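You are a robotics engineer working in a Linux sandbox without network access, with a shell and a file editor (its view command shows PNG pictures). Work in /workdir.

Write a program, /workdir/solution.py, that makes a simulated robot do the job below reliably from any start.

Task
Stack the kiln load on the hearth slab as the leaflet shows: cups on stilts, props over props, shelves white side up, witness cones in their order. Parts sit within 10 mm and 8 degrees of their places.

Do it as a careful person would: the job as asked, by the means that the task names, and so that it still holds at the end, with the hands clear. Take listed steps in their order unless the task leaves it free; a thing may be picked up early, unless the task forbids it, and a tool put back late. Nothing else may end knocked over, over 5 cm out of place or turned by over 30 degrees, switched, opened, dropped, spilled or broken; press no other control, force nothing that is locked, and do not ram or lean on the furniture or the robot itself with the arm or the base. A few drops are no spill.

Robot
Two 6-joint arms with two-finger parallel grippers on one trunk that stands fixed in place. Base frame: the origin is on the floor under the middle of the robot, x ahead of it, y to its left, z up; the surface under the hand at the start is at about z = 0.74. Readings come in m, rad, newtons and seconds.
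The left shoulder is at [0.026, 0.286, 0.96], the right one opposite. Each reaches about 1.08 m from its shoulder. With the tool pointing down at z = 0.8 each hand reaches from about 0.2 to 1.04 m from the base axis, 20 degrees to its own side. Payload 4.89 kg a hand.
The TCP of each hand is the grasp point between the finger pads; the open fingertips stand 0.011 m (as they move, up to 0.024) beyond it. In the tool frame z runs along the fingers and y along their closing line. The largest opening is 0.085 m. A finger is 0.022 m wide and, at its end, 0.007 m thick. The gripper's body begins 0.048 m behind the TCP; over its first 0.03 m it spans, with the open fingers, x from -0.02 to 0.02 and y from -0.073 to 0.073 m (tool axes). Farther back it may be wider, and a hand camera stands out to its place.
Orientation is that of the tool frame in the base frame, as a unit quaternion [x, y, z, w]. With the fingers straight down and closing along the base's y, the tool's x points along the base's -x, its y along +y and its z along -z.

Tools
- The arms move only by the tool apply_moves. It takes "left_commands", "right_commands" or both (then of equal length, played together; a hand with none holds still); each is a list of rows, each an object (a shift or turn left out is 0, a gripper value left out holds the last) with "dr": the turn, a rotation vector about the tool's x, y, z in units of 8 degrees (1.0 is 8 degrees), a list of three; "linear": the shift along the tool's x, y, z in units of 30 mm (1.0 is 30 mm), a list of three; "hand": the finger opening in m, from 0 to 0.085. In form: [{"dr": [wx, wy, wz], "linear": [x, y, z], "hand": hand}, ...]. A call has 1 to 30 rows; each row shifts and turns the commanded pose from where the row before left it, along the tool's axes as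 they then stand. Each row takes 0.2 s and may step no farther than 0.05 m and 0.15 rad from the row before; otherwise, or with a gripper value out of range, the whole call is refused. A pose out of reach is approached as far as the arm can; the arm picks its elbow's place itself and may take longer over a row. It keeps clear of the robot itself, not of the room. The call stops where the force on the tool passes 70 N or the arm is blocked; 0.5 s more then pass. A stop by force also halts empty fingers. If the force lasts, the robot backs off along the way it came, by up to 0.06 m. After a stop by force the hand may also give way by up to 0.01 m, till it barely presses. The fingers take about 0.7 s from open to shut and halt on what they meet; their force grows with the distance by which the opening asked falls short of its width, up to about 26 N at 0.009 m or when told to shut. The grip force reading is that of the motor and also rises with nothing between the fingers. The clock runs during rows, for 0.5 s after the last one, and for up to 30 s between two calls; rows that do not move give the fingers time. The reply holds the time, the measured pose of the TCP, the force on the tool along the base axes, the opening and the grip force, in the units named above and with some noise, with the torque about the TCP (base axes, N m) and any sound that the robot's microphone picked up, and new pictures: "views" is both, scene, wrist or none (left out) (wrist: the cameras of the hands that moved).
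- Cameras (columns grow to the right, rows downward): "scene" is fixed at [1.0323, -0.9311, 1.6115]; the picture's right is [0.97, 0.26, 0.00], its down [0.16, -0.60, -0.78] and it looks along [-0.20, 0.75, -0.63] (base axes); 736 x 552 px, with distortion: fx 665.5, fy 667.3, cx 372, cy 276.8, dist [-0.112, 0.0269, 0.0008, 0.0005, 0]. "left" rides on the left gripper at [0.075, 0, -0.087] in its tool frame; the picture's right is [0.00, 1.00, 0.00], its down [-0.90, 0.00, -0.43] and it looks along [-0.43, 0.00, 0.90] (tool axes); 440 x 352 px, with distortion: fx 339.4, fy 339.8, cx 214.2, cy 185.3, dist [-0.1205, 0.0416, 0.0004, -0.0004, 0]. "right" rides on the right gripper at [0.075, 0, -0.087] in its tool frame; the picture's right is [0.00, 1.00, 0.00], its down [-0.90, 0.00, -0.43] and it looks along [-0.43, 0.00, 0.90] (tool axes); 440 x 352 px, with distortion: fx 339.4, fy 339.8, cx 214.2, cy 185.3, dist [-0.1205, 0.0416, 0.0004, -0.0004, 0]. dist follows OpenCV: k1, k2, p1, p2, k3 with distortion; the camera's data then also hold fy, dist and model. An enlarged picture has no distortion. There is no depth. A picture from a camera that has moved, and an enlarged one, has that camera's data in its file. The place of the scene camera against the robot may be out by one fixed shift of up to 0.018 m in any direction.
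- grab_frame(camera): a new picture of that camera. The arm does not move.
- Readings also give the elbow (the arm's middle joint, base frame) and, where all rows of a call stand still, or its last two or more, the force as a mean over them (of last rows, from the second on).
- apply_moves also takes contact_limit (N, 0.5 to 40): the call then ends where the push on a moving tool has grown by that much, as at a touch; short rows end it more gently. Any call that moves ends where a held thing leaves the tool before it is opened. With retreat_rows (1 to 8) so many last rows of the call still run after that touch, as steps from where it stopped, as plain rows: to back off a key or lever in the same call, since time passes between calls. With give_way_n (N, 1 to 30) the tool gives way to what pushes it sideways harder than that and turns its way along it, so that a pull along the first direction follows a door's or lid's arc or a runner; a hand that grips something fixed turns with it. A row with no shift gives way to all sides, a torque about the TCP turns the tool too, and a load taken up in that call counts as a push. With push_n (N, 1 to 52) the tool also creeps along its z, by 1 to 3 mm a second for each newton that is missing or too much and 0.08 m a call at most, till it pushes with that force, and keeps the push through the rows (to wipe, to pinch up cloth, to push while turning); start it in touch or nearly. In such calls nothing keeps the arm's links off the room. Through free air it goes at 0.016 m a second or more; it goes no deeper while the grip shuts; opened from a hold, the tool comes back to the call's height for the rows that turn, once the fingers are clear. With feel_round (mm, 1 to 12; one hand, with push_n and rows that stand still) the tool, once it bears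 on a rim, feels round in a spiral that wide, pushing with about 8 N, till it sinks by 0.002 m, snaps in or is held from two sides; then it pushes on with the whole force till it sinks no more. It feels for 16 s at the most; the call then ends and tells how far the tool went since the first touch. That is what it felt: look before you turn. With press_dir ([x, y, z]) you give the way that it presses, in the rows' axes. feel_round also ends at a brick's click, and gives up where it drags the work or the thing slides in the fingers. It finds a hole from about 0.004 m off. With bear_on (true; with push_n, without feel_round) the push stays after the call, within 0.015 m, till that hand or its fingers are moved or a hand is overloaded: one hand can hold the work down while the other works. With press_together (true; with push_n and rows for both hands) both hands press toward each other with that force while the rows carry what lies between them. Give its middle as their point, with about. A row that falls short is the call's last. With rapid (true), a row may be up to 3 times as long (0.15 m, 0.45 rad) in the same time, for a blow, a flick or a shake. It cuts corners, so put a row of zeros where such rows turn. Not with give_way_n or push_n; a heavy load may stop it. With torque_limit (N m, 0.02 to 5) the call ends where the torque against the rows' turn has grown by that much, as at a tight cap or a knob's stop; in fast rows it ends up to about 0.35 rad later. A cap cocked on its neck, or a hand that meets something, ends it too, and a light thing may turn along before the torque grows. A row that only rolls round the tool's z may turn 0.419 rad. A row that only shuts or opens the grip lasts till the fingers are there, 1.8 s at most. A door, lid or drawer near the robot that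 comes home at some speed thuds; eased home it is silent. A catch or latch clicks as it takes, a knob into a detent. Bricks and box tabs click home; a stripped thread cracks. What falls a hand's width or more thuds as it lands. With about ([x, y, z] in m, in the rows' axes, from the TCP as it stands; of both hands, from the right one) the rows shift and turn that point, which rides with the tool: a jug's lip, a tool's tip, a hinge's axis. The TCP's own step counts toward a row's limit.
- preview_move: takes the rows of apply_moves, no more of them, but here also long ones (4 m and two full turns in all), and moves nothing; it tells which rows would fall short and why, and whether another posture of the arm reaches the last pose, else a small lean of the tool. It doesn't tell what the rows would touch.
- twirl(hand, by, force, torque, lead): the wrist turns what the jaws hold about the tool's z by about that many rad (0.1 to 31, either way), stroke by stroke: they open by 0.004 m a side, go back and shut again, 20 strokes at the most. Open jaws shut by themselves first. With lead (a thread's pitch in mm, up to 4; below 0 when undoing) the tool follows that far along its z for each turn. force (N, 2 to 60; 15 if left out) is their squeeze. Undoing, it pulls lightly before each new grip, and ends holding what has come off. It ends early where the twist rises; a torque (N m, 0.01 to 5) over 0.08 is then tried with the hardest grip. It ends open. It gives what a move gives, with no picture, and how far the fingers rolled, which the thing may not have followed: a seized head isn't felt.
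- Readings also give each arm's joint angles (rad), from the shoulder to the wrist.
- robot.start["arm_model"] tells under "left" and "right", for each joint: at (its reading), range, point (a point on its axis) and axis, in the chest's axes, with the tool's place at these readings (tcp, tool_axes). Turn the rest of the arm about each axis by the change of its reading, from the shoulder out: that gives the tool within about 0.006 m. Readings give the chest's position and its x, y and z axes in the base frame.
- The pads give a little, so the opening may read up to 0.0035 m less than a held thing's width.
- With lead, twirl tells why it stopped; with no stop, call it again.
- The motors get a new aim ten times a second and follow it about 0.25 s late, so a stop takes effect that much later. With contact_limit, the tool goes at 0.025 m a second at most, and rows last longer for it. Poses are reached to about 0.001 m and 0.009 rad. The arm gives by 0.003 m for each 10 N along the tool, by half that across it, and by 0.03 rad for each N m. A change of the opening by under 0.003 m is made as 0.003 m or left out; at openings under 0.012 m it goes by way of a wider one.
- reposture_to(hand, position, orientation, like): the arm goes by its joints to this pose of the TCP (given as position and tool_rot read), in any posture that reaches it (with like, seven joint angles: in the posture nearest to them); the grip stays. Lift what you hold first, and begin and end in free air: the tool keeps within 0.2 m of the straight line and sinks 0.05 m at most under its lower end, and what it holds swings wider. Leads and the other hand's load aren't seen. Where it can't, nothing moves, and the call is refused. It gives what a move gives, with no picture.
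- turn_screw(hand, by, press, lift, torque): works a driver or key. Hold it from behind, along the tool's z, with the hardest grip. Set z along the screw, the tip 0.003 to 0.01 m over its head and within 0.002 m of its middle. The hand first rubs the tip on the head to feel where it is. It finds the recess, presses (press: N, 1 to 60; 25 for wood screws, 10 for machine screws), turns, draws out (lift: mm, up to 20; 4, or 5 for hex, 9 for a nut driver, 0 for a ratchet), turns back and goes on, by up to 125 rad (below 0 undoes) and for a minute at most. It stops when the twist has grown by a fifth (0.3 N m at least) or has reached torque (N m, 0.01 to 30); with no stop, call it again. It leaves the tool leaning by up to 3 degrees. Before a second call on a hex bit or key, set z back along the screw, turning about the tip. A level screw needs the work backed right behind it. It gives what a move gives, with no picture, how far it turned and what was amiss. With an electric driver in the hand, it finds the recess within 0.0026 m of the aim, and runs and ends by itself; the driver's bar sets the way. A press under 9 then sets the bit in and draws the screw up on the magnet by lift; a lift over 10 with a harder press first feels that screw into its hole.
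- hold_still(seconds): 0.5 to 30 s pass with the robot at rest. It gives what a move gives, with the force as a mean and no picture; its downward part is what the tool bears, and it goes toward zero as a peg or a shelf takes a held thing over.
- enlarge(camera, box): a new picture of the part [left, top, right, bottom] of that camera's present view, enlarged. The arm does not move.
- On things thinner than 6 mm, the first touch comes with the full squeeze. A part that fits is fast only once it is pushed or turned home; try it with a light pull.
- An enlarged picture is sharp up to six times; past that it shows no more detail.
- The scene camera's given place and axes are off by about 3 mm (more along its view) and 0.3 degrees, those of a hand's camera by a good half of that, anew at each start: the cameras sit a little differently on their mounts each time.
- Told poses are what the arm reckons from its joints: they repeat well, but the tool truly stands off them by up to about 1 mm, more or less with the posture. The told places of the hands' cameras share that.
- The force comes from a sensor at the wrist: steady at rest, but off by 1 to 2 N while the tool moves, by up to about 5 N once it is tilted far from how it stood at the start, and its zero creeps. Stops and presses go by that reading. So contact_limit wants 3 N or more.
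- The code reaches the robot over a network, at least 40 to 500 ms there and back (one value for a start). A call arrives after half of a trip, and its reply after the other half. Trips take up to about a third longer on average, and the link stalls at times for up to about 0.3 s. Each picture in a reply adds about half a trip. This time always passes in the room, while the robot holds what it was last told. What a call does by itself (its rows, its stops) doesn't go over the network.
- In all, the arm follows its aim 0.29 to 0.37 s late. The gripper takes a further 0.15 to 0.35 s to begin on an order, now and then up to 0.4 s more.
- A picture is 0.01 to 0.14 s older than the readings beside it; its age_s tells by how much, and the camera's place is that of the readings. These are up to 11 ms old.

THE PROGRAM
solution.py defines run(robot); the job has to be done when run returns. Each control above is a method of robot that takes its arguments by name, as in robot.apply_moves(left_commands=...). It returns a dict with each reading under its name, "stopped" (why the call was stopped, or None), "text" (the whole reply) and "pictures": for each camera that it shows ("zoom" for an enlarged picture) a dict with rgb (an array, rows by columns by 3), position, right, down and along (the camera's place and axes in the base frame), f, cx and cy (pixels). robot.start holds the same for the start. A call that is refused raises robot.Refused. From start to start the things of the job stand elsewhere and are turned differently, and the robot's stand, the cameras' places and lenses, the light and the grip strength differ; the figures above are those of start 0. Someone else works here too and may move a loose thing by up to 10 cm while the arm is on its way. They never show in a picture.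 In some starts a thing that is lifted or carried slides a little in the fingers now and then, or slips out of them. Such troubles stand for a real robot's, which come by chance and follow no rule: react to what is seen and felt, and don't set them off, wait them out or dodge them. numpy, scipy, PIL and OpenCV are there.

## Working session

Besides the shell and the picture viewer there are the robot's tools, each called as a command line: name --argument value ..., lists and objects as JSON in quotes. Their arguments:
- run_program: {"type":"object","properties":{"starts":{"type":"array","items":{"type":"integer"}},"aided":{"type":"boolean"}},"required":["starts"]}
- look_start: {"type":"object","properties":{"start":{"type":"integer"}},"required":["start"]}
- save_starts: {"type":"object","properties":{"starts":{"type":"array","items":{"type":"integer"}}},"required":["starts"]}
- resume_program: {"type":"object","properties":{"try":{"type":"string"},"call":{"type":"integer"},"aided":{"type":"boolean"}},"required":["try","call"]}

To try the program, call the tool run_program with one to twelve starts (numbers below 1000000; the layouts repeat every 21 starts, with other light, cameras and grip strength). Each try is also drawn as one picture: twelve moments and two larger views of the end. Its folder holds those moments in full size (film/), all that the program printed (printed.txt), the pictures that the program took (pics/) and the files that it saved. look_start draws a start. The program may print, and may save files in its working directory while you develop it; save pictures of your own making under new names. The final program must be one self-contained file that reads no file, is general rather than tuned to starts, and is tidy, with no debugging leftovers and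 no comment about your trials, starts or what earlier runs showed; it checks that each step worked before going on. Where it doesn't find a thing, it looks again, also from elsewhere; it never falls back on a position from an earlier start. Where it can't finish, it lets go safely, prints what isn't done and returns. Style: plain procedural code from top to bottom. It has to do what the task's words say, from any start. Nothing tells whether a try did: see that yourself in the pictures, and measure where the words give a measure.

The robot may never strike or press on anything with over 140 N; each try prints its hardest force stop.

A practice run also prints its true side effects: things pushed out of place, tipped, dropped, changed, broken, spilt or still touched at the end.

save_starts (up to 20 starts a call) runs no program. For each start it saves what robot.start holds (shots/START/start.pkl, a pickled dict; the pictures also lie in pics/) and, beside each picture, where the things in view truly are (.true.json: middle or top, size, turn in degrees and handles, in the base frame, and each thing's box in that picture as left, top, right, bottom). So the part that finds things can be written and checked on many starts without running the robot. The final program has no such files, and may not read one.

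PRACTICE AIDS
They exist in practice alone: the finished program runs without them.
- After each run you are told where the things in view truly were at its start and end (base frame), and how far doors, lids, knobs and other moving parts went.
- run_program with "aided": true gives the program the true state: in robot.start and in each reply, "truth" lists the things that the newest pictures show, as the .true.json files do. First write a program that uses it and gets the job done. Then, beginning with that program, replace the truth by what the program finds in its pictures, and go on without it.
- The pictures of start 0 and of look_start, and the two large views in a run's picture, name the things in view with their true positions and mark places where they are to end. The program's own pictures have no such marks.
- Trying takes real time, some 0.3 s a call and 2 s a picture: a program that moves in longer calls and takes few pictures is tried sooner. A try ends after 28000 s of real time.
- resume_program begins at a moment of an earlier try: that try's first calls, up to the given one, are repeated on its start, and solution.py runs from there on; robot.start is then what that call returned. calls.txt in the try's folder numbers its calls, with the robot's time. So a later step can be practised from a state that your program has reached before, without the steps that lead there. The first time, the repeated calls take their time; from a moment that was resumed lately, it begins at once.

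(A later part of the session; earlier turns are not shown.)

```bash
cd /workdir && cat src/a_arm.py
```

```text
from itertools import islice, product

import cv2
import numpy as np
from scipy.spatial.transform import Rotation

UP = np.array([0.0, 0.0, 1.0])
TABLE = 0.74
HANDS = ('right', 'left')

# Everything that the program knows while it runs.
state = {}
chance = np.random.default_rng(0)


# ---------------------------------------------------------------- geometry

def unit(v):
    v = np.asarray(v, float)
    return v / np.linalg.norm(v, axis=-1, keepdims=True)


def about(axis, angle):
    """Rotation matrices about the x, y or z axis (0, 1, 2)."""
    angle = np.asarray(angle, float)
    i, j = (axis + 1) % 3, (axis + 2) % 3
    R = np.zeros(angle.shape + (3, 3))
    R[..., axis, axis] = 1
    R[..., i, i] = R[..., j, j] = np.cos(angle)
    R[..., j, i], R[..., i, j] = np.sin(angle), -np.sin(angle)
    return R


def turn_vector(R):
    return Rotation.from_matrix(R).as_rotvec()


def turn_matrix(v):
    return Rotation.from_rotvec(v).as_matrix()


def heading(v):
    return np.arctan2(v[..., 1], v[..., 0])


def wrap(angle, period=2 * np.pi):
    return (angle + period / 2) % period - period / 2


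def pointing(yaw, tilt=0.0):
    """The tool with a level closing line, tilted from straight down toward the heading yaw."""
    return about(2, yaw) @ about(1, np.pi - np.asarray(tilt))


def carried(p, R, points):
    """Points of a frame (or of each of many frames) in the base frame."""
    return np.asarray(p)[..., None, :] + points @ np.swapaxes(R, -1, -2)


# ---------------------------------------------------------------- the arms

SHOULDER = np.array([0.06, -0.42, 0.96])
UPPER_ARM, FOREARM, SIDE_STEP, WRIST, HAND_LENGTH = 0.425, 0.392, 0.134, 0.100, 0.242
JOINT_RANGE = np.array([[-2.9, 2.9], [-1.6, 1.9], [0.2, 2.7], [-1.08, 4.68], [-2.88, 2.88], [-2.98, 2.98]])
CAMERA_PLACE = np.array([0.075, 0.0, -0.087])
CAMERA_LEAN = np.radians(25.4)
WIDEST = 0.085
FRAME, BORDER = np.array([440, 352]), 20


def mirror(hand):
    return np.array([1.0, 1.0 if hand == 'right' else -1.0, 1.0])


def inverse(hand, p, R, flipped=False):
    """Joint angles for tool poses, and whether each is in reach. The left arm mirrors the right."""
    m = mirror(hand)
    x, z = R[..., 0] * m, R[..., 2] * m
    w = p * m - HAND_LENGTH * z - SHOULDER
    pan = heading(w) - np.arcsin(np.clip(SIDE_STEP / np.hypot(w[..., 0], w[..., 1]), -1, 1))
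    x, z, w = (np.einsum('...ji,...j->...i', about(2, pan), v) for v in (x, z, w))
    side = np.where(flipped, -1.0, 1.0)
    bend = side * np.arccos(np.clip(z[..., 1], -1, 1))
    pitch = np.arctan2(-side * z[..., 0], -side * z[..., 2])
    c, s = np.cos(pitch), np.sin(pitch)
    roll = np.arctan2(np.sin(bend) * x[..., 1] + np.cos(bend) * (s * x[..., 0] + c * x[..., 2]),
                      s * x[..., 2] - c * x[..., 0])
    out, up = w[..., 0] - WRIST * c, w[..., 2] + WRIST * s
    elbow = np.arccos(np.clip((out ** 2 + up ** 2 - UPPER_ARM ** 2 - FOREARM ** 2)
                              / (2 * UPPER_ARM * FOREARM), -1, 1))
    lift = np.arctan2(out, up) - np.arctan2(FOREARM * np.sin(elbow), UPPER_ARM + FOREARM * np.cos(elbow))
    wrist = wrap(lift + elbow - pitch - 1.8) + 1.8
    q = np.stack([pan, lift, elbow, wrist, bend, roll], -1)
    in_range = ((q >= JOINT_RANGE[:, 0]) & (q <= JOINT_RANGE[:, 1])).all(-1)
    # Folded far back, the wrist would bring the fingers' linkage or the camera against the forearm.
    fold = np.minimum(2.88 - 0.24 * np.cos(side * roll - 1.15) ** 2, 2.38 + 0.45 * (side * roll + 0.72) ** 2)
    return q, in_range & (np.abs(bend) > 0.2) & (np.abs(bend) < fold)


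def forward(hand, q):
    """Tool position and axes for joint angles, and balls (centres, radii) that cover the arm."""
    q = np.asarray(q, float)
    pan = about(2, q[..., 0])
    upper = pan @ about(1, q[..., 1])
    fore = upper @ about(1, q[..., 2])
    wrist = fore @ about(1, -q[..., 3])
    R = wrist @ about(0, -q[..., 4]) @ about(1, q[..., 5]) @ np.array([[-1, 0, 0], [0, 0, 1], [0, 1, 0.0]])
    side = pan[..., 1]
    elbow = SHOULDER + UPPER_ARM * upper[..., 2]
    first = elbow + FOREARM * fore[..., 2]
    second = first + SIDE_STEP * side
    third = second + WRIST * wrist[..., 0]
    balls = [(elbow + d * side, 0.068) for d in (0.035, 0.09, 0.15)]
    balls += [(elbow + 0.138 * side - d * upper[..., 2], 0.06) for d in (0.1, 0.2)]
    balls += [(elbow + 0.007 * side + 0.03 * k * fore[..., 2], radius)
              for k, radius in enumerate([0.044, 0.05, 0.056, 0.061, 0.061] + [0.042] * 9, -1)]
    balls += [(elbow - 0.017 * side + d * fore[..., 2], 0.05) for d in (0.305, 0.335)]
    balls += [(first + d * side, 0.052) for d in (-0.025, 0.02, 0.07)]
    balls += [(second + d * wrist[..., 0], 0.05) for d in (-0.025, 0.015, 0.055)]
    m = mirror(hand)
    return ((third + HAND_LENGTH * R[..., 2]) * m, R * m[:, None] * m,
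            np.stack([b[0] for b in balls], -2) * m, np.array([b[1] for b in balls]))


def fingertip(width):
    """How far the fingertips stand beyond the TCP at this opening."""
    return np.sqrt(0.0575 ** 2 - (width / 2 - 0.0055) ** 2) - 0.033


def gripper_balls(width):
    """Balls (x, y, z, radius; tool frame) that cover the hand. The first 42 are the fingers' ends."""
    tip, half = fingertip(width), width / 2
    balls = []
    for s in (-1, 1):
        balls += [(x, s * (half + 0.0035), tip - d, 0.0035)
                  for x in (-0.0078, 0, 0.0078) for d in (0.0032, 0.011, 0.019, 0.027, 0.034)]
        balls += [(x, s * (half + 0.008), tip - d, 0.006) for x in (-0.004, 0.004) for d in (0.012, 0.022, 0.033)]
    for s in (-1, 1):
        inner, root = np.array([half + 0.008, tip - 0.045]), np.array([0.013, -0.0775])
        outer, crank = np.array([half + 0.024, tip - 0.051]), np.array([0.055 + 0.19 * half, -0.064 - 0.5 * half])
        for share in (0, 0.3, 0.6):
            y, z = inner + share * (root - inner)
            balls += [(x, s * y, z, 0.009) for x in (-0.011, 0.011)]
        for share in (0, 0.25, 0.5, 0.75, 1):
            y, z = outer + share * (crank - outer)
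            balls += [(x, s * y, z, 0.008) for x in (-0.006, 0.006)]
        balls += [(0, s * 0.01, -0.068, 0.022), (0, s * 0.027, -0.088, 0.023)]
        balls += [(-0.044, s * 0.01, z, 0.018) for z in (-0.093, -0.115)]
    balls += [(0, 0, z, 0.044) for z in (-0.12, -0.145, -0.175)]
    balls += [(0, 0, z, 0.049) for z in (-0.205, -0.24, -0.272)]
    balls += [(0.08, 0, -0.102, 0.027), (0.05, 0, -0.118, 0.014)]
    return np.array(balls)


# ---------------------------------------------------------------- keeping clear

def solid(centre, R, half, round_=False, margin=0.025):
    """A box, or a cylinder about its z, that the robot passes no nearer than the margin."""
    return {'centre': np.asarray(centre, float), 'R': R, 'half': np.asarray(half, float),
            'round': round_, 'margin': margin}


def distance(body, points):
    local = np.abs((points - body['centre']) @ body['R'])
    if body['round']:
        d = np.stack([np.hypot(local[..., 0], local[..., 1]), local[..., 2]], -1) - body['half'][1:]
    else:
        d = local - body['half']
    return np.sqrt((np.maximum(d, 0) ** 2).sum(-1)) + np.minimum(d.max(-1), 0)


def gaps(points, radii, bodies, enough=0.04):
    """For each set of balls, the smallest distance to each of the bodies (at most enough)."""
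    least = np.full(points.shape[:-2] + (len(bodies),), enough)
    sets = points.reshape(-1, *points.shape[-2:])
    low, high = sets.min(0), sets.max(0)
    middle, spread = (low + high) / 2, np.linalg.norm(high - low, axis=-1) / 2 + radii
    for k, body in enumerate(bodies):
        near = distance(body, middle) - spread < enough
        if near.any():
            least[..., k] = np.minimum(enough, (distance(body, points[..., near, :]) - radii[near]).min(-1))
    return least


def arm_balls(hand, q, tool):
    p, R, centres, radii = forward(hand, q)
    return np.concatenate([carried(p, R, tool[:, :3]), centres], -2), np.concatenate([tool[:, 3], radii])


def arm_gap(hand, q, tool, bodies):
    return gaps(*arm_balls(hand, q, tool), bodies).min(-1)


def other(hand):
    return HANDS[hand == HANDS[0]]


def other_arm(hand, q=None):
    """Coarse bodies for the arm that does not move."""
    ends = np.array([[0, y, z, 0.055] for y in (-0.035, 0.035) for z in (-0.02, -0.08)]
                    + [[0.05, 0, -0.1, 0.06]] + [[0, 0, z, 0.055] for z in (-0.15, -0.21, -0.27)])
    centres, radii = arm_balls(other(hand), joints(other(hand)) if q is None else q, ends)
    return [solid(c, np.eye(3), [r + 0.005] * 3, True) for c, r in zip(centres, radii)]


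def between(a, b, step=0.012):
    """Joint angles on the way from a to b, about a step of the hand apart."""
    travel = np.abs(b - a) @ [0.9, 0.9, 0.6, 0.3, 0.25, 0.12]
    return np.linspace(a, b, int(travel / step) + 2)


def shifted(hand, q, shift):
    p, R = forward(hand, q)[:2]
    return inverse(hand, p + shift, R, q[4] < 0)


def find_way(hand, start, goal, tool, bodies):
    """Joint angles to pass through: straight if that is free, else over the top or round.

    The way comes no nearer to a body than its margin, or than one of the way's ends already is.
    """
    ends = gaps(*arm_balls(hand, np.array([start, goal]), tool), bodies)
    if ends[1].min() <= 0:
        return None
    allowed = np.minimum([body['margin'] for body in bodies], ends.min(0) - 0.002)

    def free(a, b):
        return bool((gaps(*arm_balls(hand, between(a, b), tool), bodies) >= allowed).all())

    def detours(q):
        home = unit((SHOULDER * mirror(hand) - forward(hand, q)[0]) * [1, 1, 0])
        inward = mirror(hand) * [0, 1, 0]
        found = [(0.0, [])]
        for up, back, aside in ((0.03, 0, 0), (0.06, 0, 0), (0.1, 0, 0), (0.15, 0, 0), (0.22, 0, 0), (0.3, 0, 0),
                                (0.04, 0.05, 0), (0.1, 0.08, 0), (0, 0.1, 0), (0.03, 0.18, 0), (0.17, 0.15, 0),
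                                (0.25, 0.25, 0), (0, 0, 0.06), (0.05, 0, 0.06), (0.12, 0, 0.08), (0.1, 0.1, 0.1)):
            via, ok = shifted(hand, q, up * UP + back * home + aside * inward)
            if ok and np.abs(via - q).max() < 1.5 and free(q, via):
                found.append((up + back + aside, [via]))
        return found

    if free(start, goal):
        return [start, goal]
    outs, backs = detours(start), detours(goal)
    options = sorted(((a + b, [start] + out, back + [goal]) for a, out in outs for b, back in backs),
                     key=lambda option: option[0])
    for _, out, back in options[1:]:
        if free(out[-1], back[0]):
            return out + back
    for _ in range(300):
        _, out, back = options[chance.integers(len(options))]
        via = (out[-1] + back[0]) / 2 + chance.normal(0, 1, 6) * [0.2, 0.3, 0.3, 0.5, 0.3, 0.5]
        via = np.clip(via, JOINT_RANGE[:, 0], JOINT_RANGE[:, 1])
        if via[4] * goal[4] > 0.1 and free(out[-1], via) and free(via, back[0]):
            return out + [via] + back
    return None


# ---------------------------------------------------------------- moving

def noted(reply):
    state['reply'] = reply
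    return reply


def reading(hand, name):
    return np.array(state['reply'][hand + '_' + name])


def pose(hand):
    return reading(hand, 'position'), Rotation.from_quat(reading(hand, 'tool_rot')).as_matrix()


def joints(hand):
    return np.delete(reading(hand, 'joint angles'), 2)


def opening(hand):
    return float(np.clip(reading(hand, 'opening'), 0, WIDEST))


def rows_between(p, R, p1, R1, step=0.048, turn=0.145):
    w = turn_vector(R.T @ R1)
    n = int(max(np.linalg.norm(p1 - p) / step, np.linalg.norm(w) / turn)) + 1
    return [{'linear': list((R @ turn_matrix(w * i / n)).T @ (p1 - p) / n / 0.03),
             'dr': list(w / n / np.radians(8))} for i in range(n)]


def send(hand, rows, views=None, **options):
    """Plays the rows, in as many calls as it takes. A call that is stopped is the last."""
    for i in range(0, len(rows), 30):
        if views and i + 30 >= len(rows):
            options['views'] = views
        reply = noted(state['robot'].apply_moves(**{hand + '_commands': rows[i:i + 30]}, **options))
        if reply['stopped']:
            break
    return reply


def straight(hand, p, R=None, step=0.02, **options):
    now = pose(hand)
    return send(hand, rows_between(*now, p, now[1] if R is None else R, step), **options)


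def follow(hand, way, pace=1.0, width=None, **options):
    """Moves through the joint angles of a way, easing into each corner."""
    rows, (p, R) = [], pose(hand)
    for a, b in zip(way[:-1], way[1:]):
        points, axes = forward(hand, np.linspace(a, b, 21))[:2]
        length = 20 * np.linalg.norm(np.diff(points, axis=0), axis=1).max()
        turn = 20 * np.linalg.norm(turn_vector(np.swapaxes(axes[:-1], 1, 2) @ axes[1:]), axis=1).max()
        n = int(max(length / 0.044, turn / 0.135, np.abs(b - a).max() / 0.2) / pace) + 1
        shares = np.r_[0.35, np.arange(1, n), n - 0.35, n] / n if n > 1 else np.array([0.5, 1.0])
        for p1, R1 in zip(*forward(hand, a + shares[:, None] * (b - a))[:2]):
            rows += rows_between(p, R, p1, R1)
            p, R = p1, R1
    if width is not None:
        rows[0]['hand'] = width
    return send(hand, rows, **options)
```

```bash
cd /workdir && cat src/b_sight.py src/c_world.py
```

```text
# ---------------------------------------------------------------- shapes

def ring(radius, z, n=36, at=(0.0, 0.0)):
    """A regular polygon, anticlockwise from above, with a corner toward +y."""
    angle = np.pi / 2 + 2 * np.pi * np.arange(n) / n
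    return np.stack([at[0] + radius * np.cos(angle), at[1] + radius * np.sin(angle), np.full(n, z)], -1)


def oblong(x, y, z):
    return np.array([[x, y, z], [-x, y, z], [-x, -y, z], [x, -y, z]])


def shape(levels, marks=(), folds=0):
    """A convex body on z = 0, the outlines on its faces, and how many turns of it look alike (0: all)."""
    corners = np.concatenate(levels)
    return {'corners': corners, 'marks': list(marks), 'folds': folds,
            'rough': np.concatenate([level[::max(1, len(level) // 12)] for level in (levels[0], levels[-1])]),
            'height': corners[:, 2].max(), 'radius': np.hypot(corners[:, 0], corners[:, 1]).max()}


def block_shape(x, y, height, marks=(), folds=1):
    low, high = oblong(x, y, 0), oblong(x, y, height)
    faces = [high, low[::-1]] + [np.array([low[i - 1], low[i], high[i], high[i - 1]]) for i in range(4)]
    return shape([low, high], faces + list(marks), folds)


def prop_shape(height):
    return shape([ring(0.0122, 0), ring(0.013, 0.001), ring(0.013, height - 0.001), ring(0.0122, height)],
                 [ring(0.0126, height), ring(0.006, height), ring(0.0126, 0)[::-1], ring(0.006, 0)[::-1]])


PROP_SPOTS = [(0.0, 0.0605), (-0.06, -0.06), (0.06, -0.06)]
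STILT_SPOTS = [(-0.0435, 0.0075), (0.0435, 0.0075)]
SOCKETS = [(-0.027, 0.0), (0.0, 0.0), (0.027, 0.0)]
CONE_FOOT, CONE_TOP, SOCKET, SOCKET_DEPTH = 0.00924, 0.0048, 0.0103, 0.0095
PINS = ring(0.0136, 0.011, 3)
SHAPES = {
    'slab': block_shape(0.09, 0.09, 0.03, [ring(0.0146, 0.03, at=spot) for spot in PROP_SPOTS]),
    'stilt': shape([ring(0.017, 0), ring(0.017, 0.009)], [ring(0.017, 0.009)], 3),
    'cup': shape([ring(0.0205, 0), ring(0.0223, 0.005), ring(0.0237, 0.012), ring(0.0247, 0.025),
                  ring(0.0247, 0.0405), ring(0.0237, 0.042)], [ring(0.0214, 0.041)]),
    'tall prop': prop_shape(0.065),
    'short prop': prop_shape(0.05),
    'shelf': block_shape(0.08, 0.08, 0.009, folds=4),
    'holder': block_shape(0.043, 0.0135, 0.0125, [ring(SOCKET, 0.0125, 3, spot) for spot in SOCKETS]),
    'cone': shape([ring(CONE_FOOT, 0, 3), ring(CONE_FOOT, 0.0095, 3), ring(CONE_TOP, 0.0398, 3)],
                  [ring(CONE_TOP, 0.0398, 3)], 3),
    'dish': shape([ring(0.0226, 0), ring(0.0268, 0.006), ring(0.0285, 0.013), ring(0.0292, 0.0198),
                   ring(0.0282, 0.0213)], [ring(0.0258, 0.0203)]),
    'rack': block_shape(0.056, 0.0625, 0.044, folds=2),
    'leaflet': block_shape(0.21, 0.15, 0.002),
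}
RACK_SLOTS = [np.array([x, 0.0, 0.086]) for x in (-0.024, 0.024)]
SHAPES['rack']['pieces'] = [(block_shape(0.0045, 0.08, 0.001), 'sand', slot + 0.079 * UP) for slot in RACK_SLOTS]

# Hue (degrees), saturation and brightness, each from and to, once the table is made a plain grey of 1.
COLOURS = {
    'terracotta': (8, 29, 0.25, 9, 0, 9), 'tan': (29, 44, 0.3, 9, 0, 9), 'yellow': (42, 68, 0.3, 9, 0, 9),
    'green': (80, 170, 0.14, 9, 0, 9), 'blue': (195, 232, 0.25, 9, 0, 9), 'purple': (240, 295, 0.17, 9, 0, 9),
    'pink': (315, 367, 0.17, 9, 0, 9), 'cream': (22, 58, 0.11, 0.44, 1.1, 9), 'sand': (22, 58, 0.2, 0.6, 1.15, 9),
    'white': (0, 360, -9, 0.16, 1.2, 9), 'paper': (0, 360, -9, 0.25, 1.2, 9), 'black': (0, 360, -9, 9, -9, 0.5),
    'grey': (0, 360, -9, 0.22, 0.45, 1.45),
}


# ---------------------------------------------------------------- pictures

def project(picture, points):
    local = (points - picture['eye']) @ picture['axes']
    return picture['f'] * local[..., :2] / np.maximum(local[..., 2:], 0.005) + picture['centre']


def on_level(picture, pixels, z):
    """Where the rays through these pixels meet the height z."""
    flat = (np.asarray(pixels, float) - picture['centre']) / picture['f']
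    rays = np.concatenate([flat, np.ones_like(flat[..., :1])], -1) @ picture['axes'].T
    return picture['eye'] + rays * ((z - picture['eye'][2]) / np.minimum(rays[..., 2], -1e-3))[..., None]


def sampled(image, pixels):
    flat = np.clip(pixels, -9999, 9999).astype(np.float32).reshape(-1, pixels.shape[-2], 2)
    values = cv2.remap(image, flat[..., 0], flat[..., 1], cv2.INTER_LINEAR, borderMode=cv2.BORDER_CONSTANT)
    return values.reshape(pixels.shape[:-1] + image.shape[2:])


def paint(mask, picture, points, value, grow=0):
    """Fills the outline of a convex body."""
    hull = cv2.convexHull(np.round(np.clip(project(picture, points), -9999, 9999) * 8).astype(np.int32))
    cv2.fillConvexPoly(mask, hull, value, shift=3)
    if grow >= 1:
        cv2.polylines(mask, [hull], True, value, min(200, 2 * int(grow)), shift=3)


def paint_balls(mask, picture, centres, radii, value):
    depths = (centres - picture['eye']) @ picture['axes'][:, 2]
    for pixel, radius, depth in zip(project(picture, centres), radii, depths):
        if depth > radius + 0.005 and np.abs(pixel).max() < 9999:
            cv2.circle(mask, (int(pixel[0]), int(pixel[1])), int(picture['f'] * radius / depth) + 1, value, -1)


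def finger_ends(width):
    """The corners of the two fingers' ends (tool frame)."""
    tip = fingertip(width)
    side = [(0.0, tip), (0.0075, tip), (0.0135, tip - 0.008), (0.0135, tip - 0.04), (0.0, tip - 0.04)]
    return [np.array([[x, s * (width / 2 + y), z] for x in (-0.011, 0.011) for y, z in side]) for s in (-1, 1)]


def hide_robot(picture):
    for hand in HANDS:
        p, R = pose(hand)
        balls = gripper_balls(opening(hand))[42:]
        if hand == picture['camera']:
            balls = balls[balls[:, 2] > -0.066]
        else:
            paint_balls(picture['free'], picture, *forward(hand, joints(hand))[2:], 0)
        paint_balls(picture['free'], picture, carried(p, R, balls[:, :3]), balls[:, 3] + 0.002, 0)
        for corners in finger_ends(opening(hand)):
            points = carried(p, R, corners)
            depth = ((points - picture['eye']) @ picture['axes'][:, 2]).min()
            if depth > 0.02:
                paint(picture['free'], picture, points, 0, 0.002 * picture['f'] / depth)


def table_colour(picture):
    """The colour of the bare table in a picture, or None where too little of it shows."""
    pixels = np.stack(np.mgrid[:picture['free'].shape[1]:4, :picture['free'].shape[0]:4], -1)
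    points = on_level(picture, pixels, TABLE)
    rgb = sampled(picture['rgb'], pixels)
    bare = (sampled(picture['free'], pixels) > 0) & on_table(points) & (rgb.min(-1) > 0.6 * rgb.max(-1))
    rgb = rgb[bare & ~hidden(picture['eye'], points + 0.001 * UP, thing_bodies())]
    if len(rgb) < 300:
        return None
    grey = rgb.mean(1)
    return np.median(rgb[np.abs(grey / np.percentile(grey, 40) - 1) < 0.15], axis=0)


def remount(picture):
    """Corrects the told place of a picture's camera by what is known of its mount."""
    tool, mount = picture['tool'][1], state['mount'][picture['camera']]
    picture['eye'] = picture['told'][0] + tool @ mount[:3]
    picture['axes'] = turn_matrix(tool @ mount[3:]) @ picture['told'][1]


def prepared(raw, camera):
    """A picture without distortion, with the mask of what the robot itself leaves free."""
    rgb = raw['rgb'].astype(np.float32)
    inside = np.ones(rgb.shape[:2], np.uint8)
    centre = np.array([raw['cx'], raw['cy']], float)
    whole = raw.get('dist') is not None and np.any(raw['dist'])
    if whole:
        lens = np.array([[raw['f'], 0, raw['cx']], [0, raw.get('fy', raw['f']), raw['cy']], [0, 0, 1]])
        centre += BORDER
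        plain = np.array([[raw['f'], 0, centre[0]], [0, raw['f'], centre[1]], [0, 0, 1]])
        size = (rgb.shape[1] + 2 * BORDER, rgb.shape[0] + 2 * BORDER)
        maps = cv2.initUndistortRectifyMap(lens, np.array(raw['dist']), None, plain, size, cv2.CV_32FC1)
        rgb = np.clip(cv2.remap(rgb, *maps, cv2.INTER_CUBIC, borderMode=cv2.BORDER_REPLICATE), 0, 255)
        inside = cv2.remap(inside, *maps, cv2.INTER_NEAREST)
    picture = {'camera': camera, 'rgb': rgb, 'f': float(raw['f']), 'centre': centre, 'tool': pose(camera),
               'told': (np.array(raw['position']), np.array([raw['right'], raw['down'], raw['along']]).T),
               'inside': inside, 'free': inside.copy(), 'maps': {}}
    remount(picture)
    hide_robot(picture)
    grey = table_colour(picture) if whole else None
    if grey is not None:
        state['grey'][camera] = grey
    if whole:
        state['lens'][camera] = {key: picture[key] for key in ('eye', 'axes', 'f', 'centre', 'tool')}
    picture['hsv'] = cv2.cvtColor(cv2.GaussianBlur(rgb, (0, 0), 0.6) / np.float32(state['grey'][camera]),
                                  cv2.COLOR_RGB2HSV)
    log = np.log(rgb + 25)
    light = log.mean(-1, keepdims=True)
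    picture['tones'] = cv2.GaussianBlur(np.concatenate([light, 1.5 * (log - light)], -1), (0, 0), 0.7)
    return picture


def colour_map(picture, colour):
    """How well each pixel has the colour, from 0 to 1."""
    if colour == 'print' and colour not in picture['maps']:
        def closed(image, size):
            return cv2.morphologyEx(image, cv2.MORPH_CLOSE, np.ones((size, size), np.uint8))
        paper = colour_map(picture, 'paper')
        light = picture['tones'][..., 0]
        ink = np.clip((closed(light, 7) - light) / 0.06 - 0.5, 0, 1) * closed(paper, 15)
        ink = closed(np.clip(8 * cv2.blur(ink, (9, 9)) - 0.6, 0, 1), 41)
        ink = np.maximum(ink, cv2.dilate(ink, np.ones((13, 13), np.uint8)) * paper)
        picture['maps'][colour] = cv2.blur(ink, (9, 9))
    if colour not in picture['maps']:
        def band(x, low, high, soft):
            return np.clip(np.minimum(x - low, high - x) / soft + 0.5, 0, 1)
        first, last, dull, rich, dark, bright = COLOURS[colour]
        hue, saturation, value = np.moveaxis(picture['hsv'], -1, 0)
        found = band(saturation, dull, rich, 0.08) * band(value, dark, bright, 0.2)
        if last - first < 360:
            found *= band(wrap(hue - (first + last) / 2, 360), (first - last) / 2, (last - first) / 2, 4)
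        picture['maps'][colour] = found.astype(np.float32)
    return picture['maps'][colour]


def hidden(eye, points, bodies):
    """Which points have one of the bodies, taken as a box, between them and the eye."""
    covered = np.zeros(points.shape[:-1], bool)
    for body in bodies:
        start, rays = (eye - body['centre']) @ body['R'], (points - eye) @ body['R'] + 1e-9
        half = body['half'] * ([0.9, 0.9, 1] if body['round'] else 1)
        a, b = (-half - start) / rays, (half - start) / rays
        enter, leave = np.minimum(a, b).max(-1), np.maximum(a, b).min(-1)
        covered |= (enter < leave) & (enter < 0.99) & (leave > 0)
    return covered


# ---------------------------------------------------------------- finding shapes by their colour

COMPASS = ring(1, 0, 16)[:, :2]


def likeness(form, colour, p, R, picture, bodies, blur):
    """For poses of a shape: how much more of the colour lies within its outline than round it, and how much shows."""
    corners = carried(p, R, form['rough'])
    pixels = project(picture, corners)
    middle = pixels.mean(-2, keepdims=True)
    rim = np.take_along_axis(pixels, (pixels @ COMPASS.T).argmax(-2)[..., None], -2)
    sides, n = np.roll(rim, -1, -2) - rim, 3 if form['radius'] < 0.1 else 7
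    spokes = np.concatenate([rim + share * sides for share in (np.arange(n) + 0.5) / n], -2) - middle
    lengths = np.tile(np.linalg.norm(sides, axis=-1), n) + 1e-3
    normals = np.concatenate([sides] * n, -2)[..., ::-1] * [1, -1] / lengths[..., None]
    inner = middle + spokes * (1 - blur) - 0.7 * normals
    outer = middle + spokes * (1 + blur) + 2 * normals
    weights = lengths / lengths.sum(-1, keepdims=True) * sampled(picture['free'], inner)
    image = colour_map(picture, colour)
    around = np.where(sampled(picture['free'], outer) > 0, sampled(image, outer), 0.25)
    found = 0.65 * sampled(image, inner) + 0.35 * sampled(image, middle + spokes * 0.5) - 0.8 * around
    shown = weights.sum(-1)
    probes = (corners[..., ::max(1, corners.shape[-2] // 8), :] * 2 + corners.mean(-2, keepdims=True)) / 3
    return (found * weights).sum(-1) / (shown + 1e-6), shown * (1 - hidden(picture['eye'], probes, bodies).mean(-1))


def support(form, colour, p, R, pictures, bodies, blur=0.1):
    """The likeness over all the pictures that show the poses well, with that of any pieces that go with the shape."""
    total, weight = 0.0, 0.3
    for picture in pictures:
        found, shown = likeness(form, colour, p, R, picture, bodies, blur)
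        total, weight = total + found * shown ** 3, weight + shown ** 3
    pieces = [support(piece, tint, p + R @ at, R, pictures, bodies, 6 * blur - 0.1)
              for piece, tint, at in form.get('pieces', ())]
    return np.mean([total / weight] + pieces, axis=0)


def search(form, colour, pictures, bodies, most=6, level=TABLE, lean=np.eye(3), turns=(-np.pi, np.pi)):
    """The likeliest places, turns and supports of a shape that rests at that level, leaning like that."""
    corners = form['rough'] @ lean.T
    middle, size = corners.mean(0), np.ptp(corners, axis=0)[:2].max() / 2
    rest = level - corners[:, 2].min()

    def poses(x):
        turn = about(2, x[:, 2])
        return np.c_[x[:, :2], np.full(len(x), rest)] - turn @ (middle * [1, 1, 0]), turn @ lean

    spots = np.concatenate([on_level(picture, np.argwhere(colour_map(picture, colour) * picture['free'] > 0.6)[:, ::-1],
                                     rest + middle[2])[:, :2] for picture in pictures])
    spots = np.unique(np.round(spots[on_table(spots)] / 0.005), axis=0) * 0.005
    if len(spots) == 0:
        return []
    count = min(6000, 6 * len(spots))
    x = np.c_[chance.permutation(spots)[np.arange(count) % len(spots)], chance.uniform(*turns, count)]
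    for reach in (0.3, 0.25, 0.2, 0.15, 0.1, 0.07, 0.05, 0.03, 0.02, 0.0):
        scores = support(form, colour, *poses(x), pictures, bodies, min(0.2, 0.03 + reach))
        best = []
        while len(best) < most + 40 * reach and scores.max() > -9:
            k = scores.argmax()
            best.append((x[k], scores[k]))
            scores[np.linalg.norm(x[:, :2] - x[k, :2], axis=1) < 0.5 * size + 0.007] = -9
        x = np.repeat([found for found, _ in best], 48, axis=0)
        x += (chance.normal(0, reach, x.shape) * [size, size, np.ptp(turns) / 3] * chance.uniform(0, 1.3, x.shape)
              * (np.arange(len(x)) % 48 > 0)[:, None])
    return [(p, R, score) for p, R, (_, score) in zip(*poses(x[::48]), best) if score > 0.1]


# ---------------------------------------------------------------- fitting shapes to edges

def edge_points(form, p, R, picture):
    """Points (the body's frame) on the edges that show, their normals in the picture, and which are outline."""
    corners = form['corners']
    pixels = project(picture, carried(p, R, corners))
    loops = [corners[cv2.convexHull(pixels.astype(np.float32), returnPoints=False)[:, 0]]]
    eye = (picture['eye'] - p) @ R
    loops += [loop for loop in form['marks']
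              if unit(eye - loop[0]) @ unit(np.cross(loop[1] - loop[0], loop[2] - loop[1])) > 0.2]
    spacing = max(2.5, min(np.ptp(pixels, axis=0).max(), 440) / 40)
    points, normals, outer = [], [], []
    for k, loop in enumerate(loops):
        loop = np.concatenate([loop, loop[:1]])
        path = project(picture, carried(p, R, loop))
        steps = np.diff(path, axis=0)
        lengths = np.maximum(np.linalg.norm(steps, axis=1), 1e-6)
        run = np.r_[0, np.cumsum(lengths)]
        n = int(np.clip(run[-1] / spacing, 6, 600))
        along = (np.arange(n) + 0.5) * run[-1] / n
        i = np.searchsorted(run, along) - 1
        depths = np.maximum((carried(p, R, loop) - picture['eye']) @ picture['axes'][:, 2], 0.005)
        share = (along - run[i]) / lengths[i]
        share = share * depths[i] / (share * depths[i] + (1 - share) * depths[i + 1])
        points.append(loop[i] + share[:, None] * (loop[i + 1] - loop[i]))
        turning = np.sign(np.sum(path[:-1, 0] * path[1:, 1] - path[1:, 0] * path[:-1, 1]))
        normals.append(turning * steps[i, ::-1] * [1, -1] / lengths[i, None])
        outer.append(np.full(n, k == 0))
    return np.concatenate(points), np.concatenate(normals), np.concatenate(outer)


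def edge_offsets(picture, pixels, normals, spread, outer, colour):
    """How far along each normal the nearest clear edge lies, how clear it is (0 to 1), and which points show."""
    reach = int(2.5 * spread) + 2
    offsets = np.arange(-reach, reach + 1.0)
    lines = pixels[:, None] + offsets[:, None] * normals[:, None]
    tangents = normals[:, None, ::-1] * [1, -1]
    tones = sum(sampled(picture['tones'], lines + k * tangents) for k in (-1, 0, 1)) / 3
    free = sampled(picture['free'], lines)
    slope = np.linalg.norm(tones[:, 2:] - tones[:, :-2], axis=-1) / 2
    peak = (slope[:, 1:-1] >= slope[:, :-2]) & (slope[:, 1:-1] >= slope[:, 2:]) & (free[:, :-4] * free[:, 4:] > 0)
    clear = slope[:, 1:-1] ** 2 / (slope[:, 1:-1] ** 2 + 0.04 ** 2) * peak
    liked = clear * np.exp(-0.5 * (offsets[2:-2] / spread) ** 2)
    if colour in COLOURS:
        has = sampled(colour_map(picture, colour), lines)
        liked *= np.where(outer[:, None], 0.15 + np.clip(has[:, :-4] - has[:, 4:], 0, 1), 1)
    i, j = np.arange(len(pixels)), liked.argmax(1)
    before, here, after = slope[i, j], slope[i, j + 1], slope[i, j + 2]
    found = offsets[j + 2] + np.clip(0.5 * (after - before) / (2 * here - before - after + 1e-9), -0.5, 0.5)
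    return found, clear[i, j], free[:, reach - 2:reach + 3].min(1) > 0


def edge_errors(form, colour, p, R, picture, bodies, play):
    """For a shape that is off by about the play: points on its edges, how a shift of each changes its error
    in the picture, these errors, their weights, how well each point lies on an edge, and which points show."""
    points, normals, outer = edge_points(form, p, R, picture)
    points = carried(p, R, points)
    pixels = project(picture, points)
    depth = np.maximum((points - picture['eye']) @ picture['axes'][:, 2], 0.005)
    spread = np.clip(play * picture['f'] / np.median(depth), 1.2, 40)
    found, clear, shown = edge_offsets(picture, pixels, normals, spread, outer, colour)
    shown &= ~hidden(picture['eye'], points, bodies)
    lean = -np.sum(normals * (pixels - picture['centre']), axis=1)
    push = np.c_[picture['f'] * normals, lean] @ picture['axes'].T / depth[:, None]
    weight = clear * shown / (1 + (found / spread) ** 2) ** 2 / spread ** 2 * min(1, 60 / (shown.sum() + 1))
    near = max(1.5, 0.0003 * picture['f'] / np.median(depth))
    return points, push, found, weight, clear * shown * np.exp(-0.5 * (found / near) ** 2), shown


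NARROWING = np.array([1, 1, 0.7, 0.5, 0.35, 0.25, 0.15, 0.1, 0.05, 0.05])


def fit(form, colour, p, R, pictures, slack, bodies=(), play=0.003, frame=np.eye(3)):
    """Moves a shape, which is off by about the play, onto its edges in the pictures.

    slack: how far it may shift along, and turn about, the axes of the frame. Also gives the share of
    its visible edges that were found, and the largest share of its edges that a picture shows.
    """
    p0, R0 = p, R
    stiffness = 1 / np.maximum(slack, 1e-6) ** 2
    for blur in play * NARROWING:
        H = np.diag(stiffness)
        g = -stiffness * np.r_[(p - p0) @ frame, turn_vector(R @ R0.T) @ frame]
        good, seen, visible = 0.0, 0, 0.0
        for picture in pictures:
            points, push, found, weight, hits, shown = edge_errors(form, colour, p, R, picture, bodies, blur)
            J = np.c_[push @ frame, np.cross(points - p, push) @ frame]
            H, g = H + J.T @ (J * weight[:, None]), g + J.T @ (found * weight)
            good, seen, visible = good + hits.sum(), seen + shown.sum(), max(visible, shown.mean())
        step = np.linalg.solve(H, g)
        p, R = p + frame @ step[:3], turn_matrix(frame @ step[3:]) @ R
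    return p, R, good / max(seen, 1), visible


# ---------------------------------------------------------------- the room and the things in it

BENCH = about(2, -np.pi / 4)
LEAFLET_LEAN = about(0, np.radians(62))
ON_EDGE = about(1, np.pi / 2)
# The shape and the colour of each thing.
KINDS = {
    'leaflet': ('leaflet', 'print'), 'slab': ('slab', 'cream'), 'rack': ('rack', 'tan'),
    'first shelf': ('shelf', None), 'second shelf': ('shelf', None),
    'first stilt': ('stilt', 'white'), 'second stilt': ('stilt', 'white'),
    'blue cup': ('cup', 'blue'), 'green cup': ('cup', 'green'),
    'holder': ('holder', 'terracotta'), 'dish': ('dish', 'terracotta'),
    'first tall prop': ('tall prop', 'tan'), 'second tall prop': ('tall prop', 'tan'),
    'third tall prop': ('tall prop', 'tan'),
    'first short prop': ('short prop', 'black'), 'second short prop': ('short prop', 'black'),
    'third short prop': ('short prop', 'black'),
    'yellow cone': ('cone', 'yellow'), 'pink cone': ('cone', 'pink'), 'purple cone': ('cone', 'purple'),
}


def kind(name):
    return KINDS[name][0]


def form_of(name):
    return SHAPES[kind(name)]


def on_table(points):
    """Which points lie over the part of the table that this job takes up."""
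    local = points[..., :2] @ BENCH[:2, :2]
    return (np.abs(local - [0.6, 0.53]) < [0.48, 0.41]).all(-1)


def room():
    """The table, the wall, the shelving beside the left arm, and the robot's own trunk."""
    return [solid(BENCH @ [0.9, 0.53, TABLE - 0.1], BENCH, [0.78, 0.41, 0.1], margin=0.02),
            solid(BENCH @ [0.5, 1.06, 1.2], BENCH, [1.5, 0.1, 1.2]),
            solid(BENCH @ [state['table end'] - 0.653, 0.801, 1.0], BENCH, [0.5, 0.2, 1.0], margin=0.012),
            solid([-0.09, 0, 1.1], np.eye(3), [0.035, 0.035, 0.45], True),
            solid([-0.05, 0, 1.65], np.eye(3), [0.12, 0.13, 0.15]),
            solid([0.0, 0, 0.7], np.eye(3), [0.17, 0.53, 0.1])]


def body_of(name, p, R):
    form = form_of(name)
    half = np.abs(form['corners']).max(0) * [1, 1, 0.5]
    if form['folds'] in (0, 3):
        half[:2] = form['radius']
    if kind(name) == 'stilt':
        half[2] += 0.002
    return dict(solid(p + R[:, 2] * half[2], R, half, form['folds'] in (0, 3), 0.02), name=name)


def thing_bodies(but=(), places=None):
    places = state['places'] if places is None else places
    return [body_of(name, *place) for name, place in places.items() if name not in but]


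def obstacles(hand):
    return room() + other_arm(hand) + state['clutter'] + state['unknown'] + thing_bodies()
```

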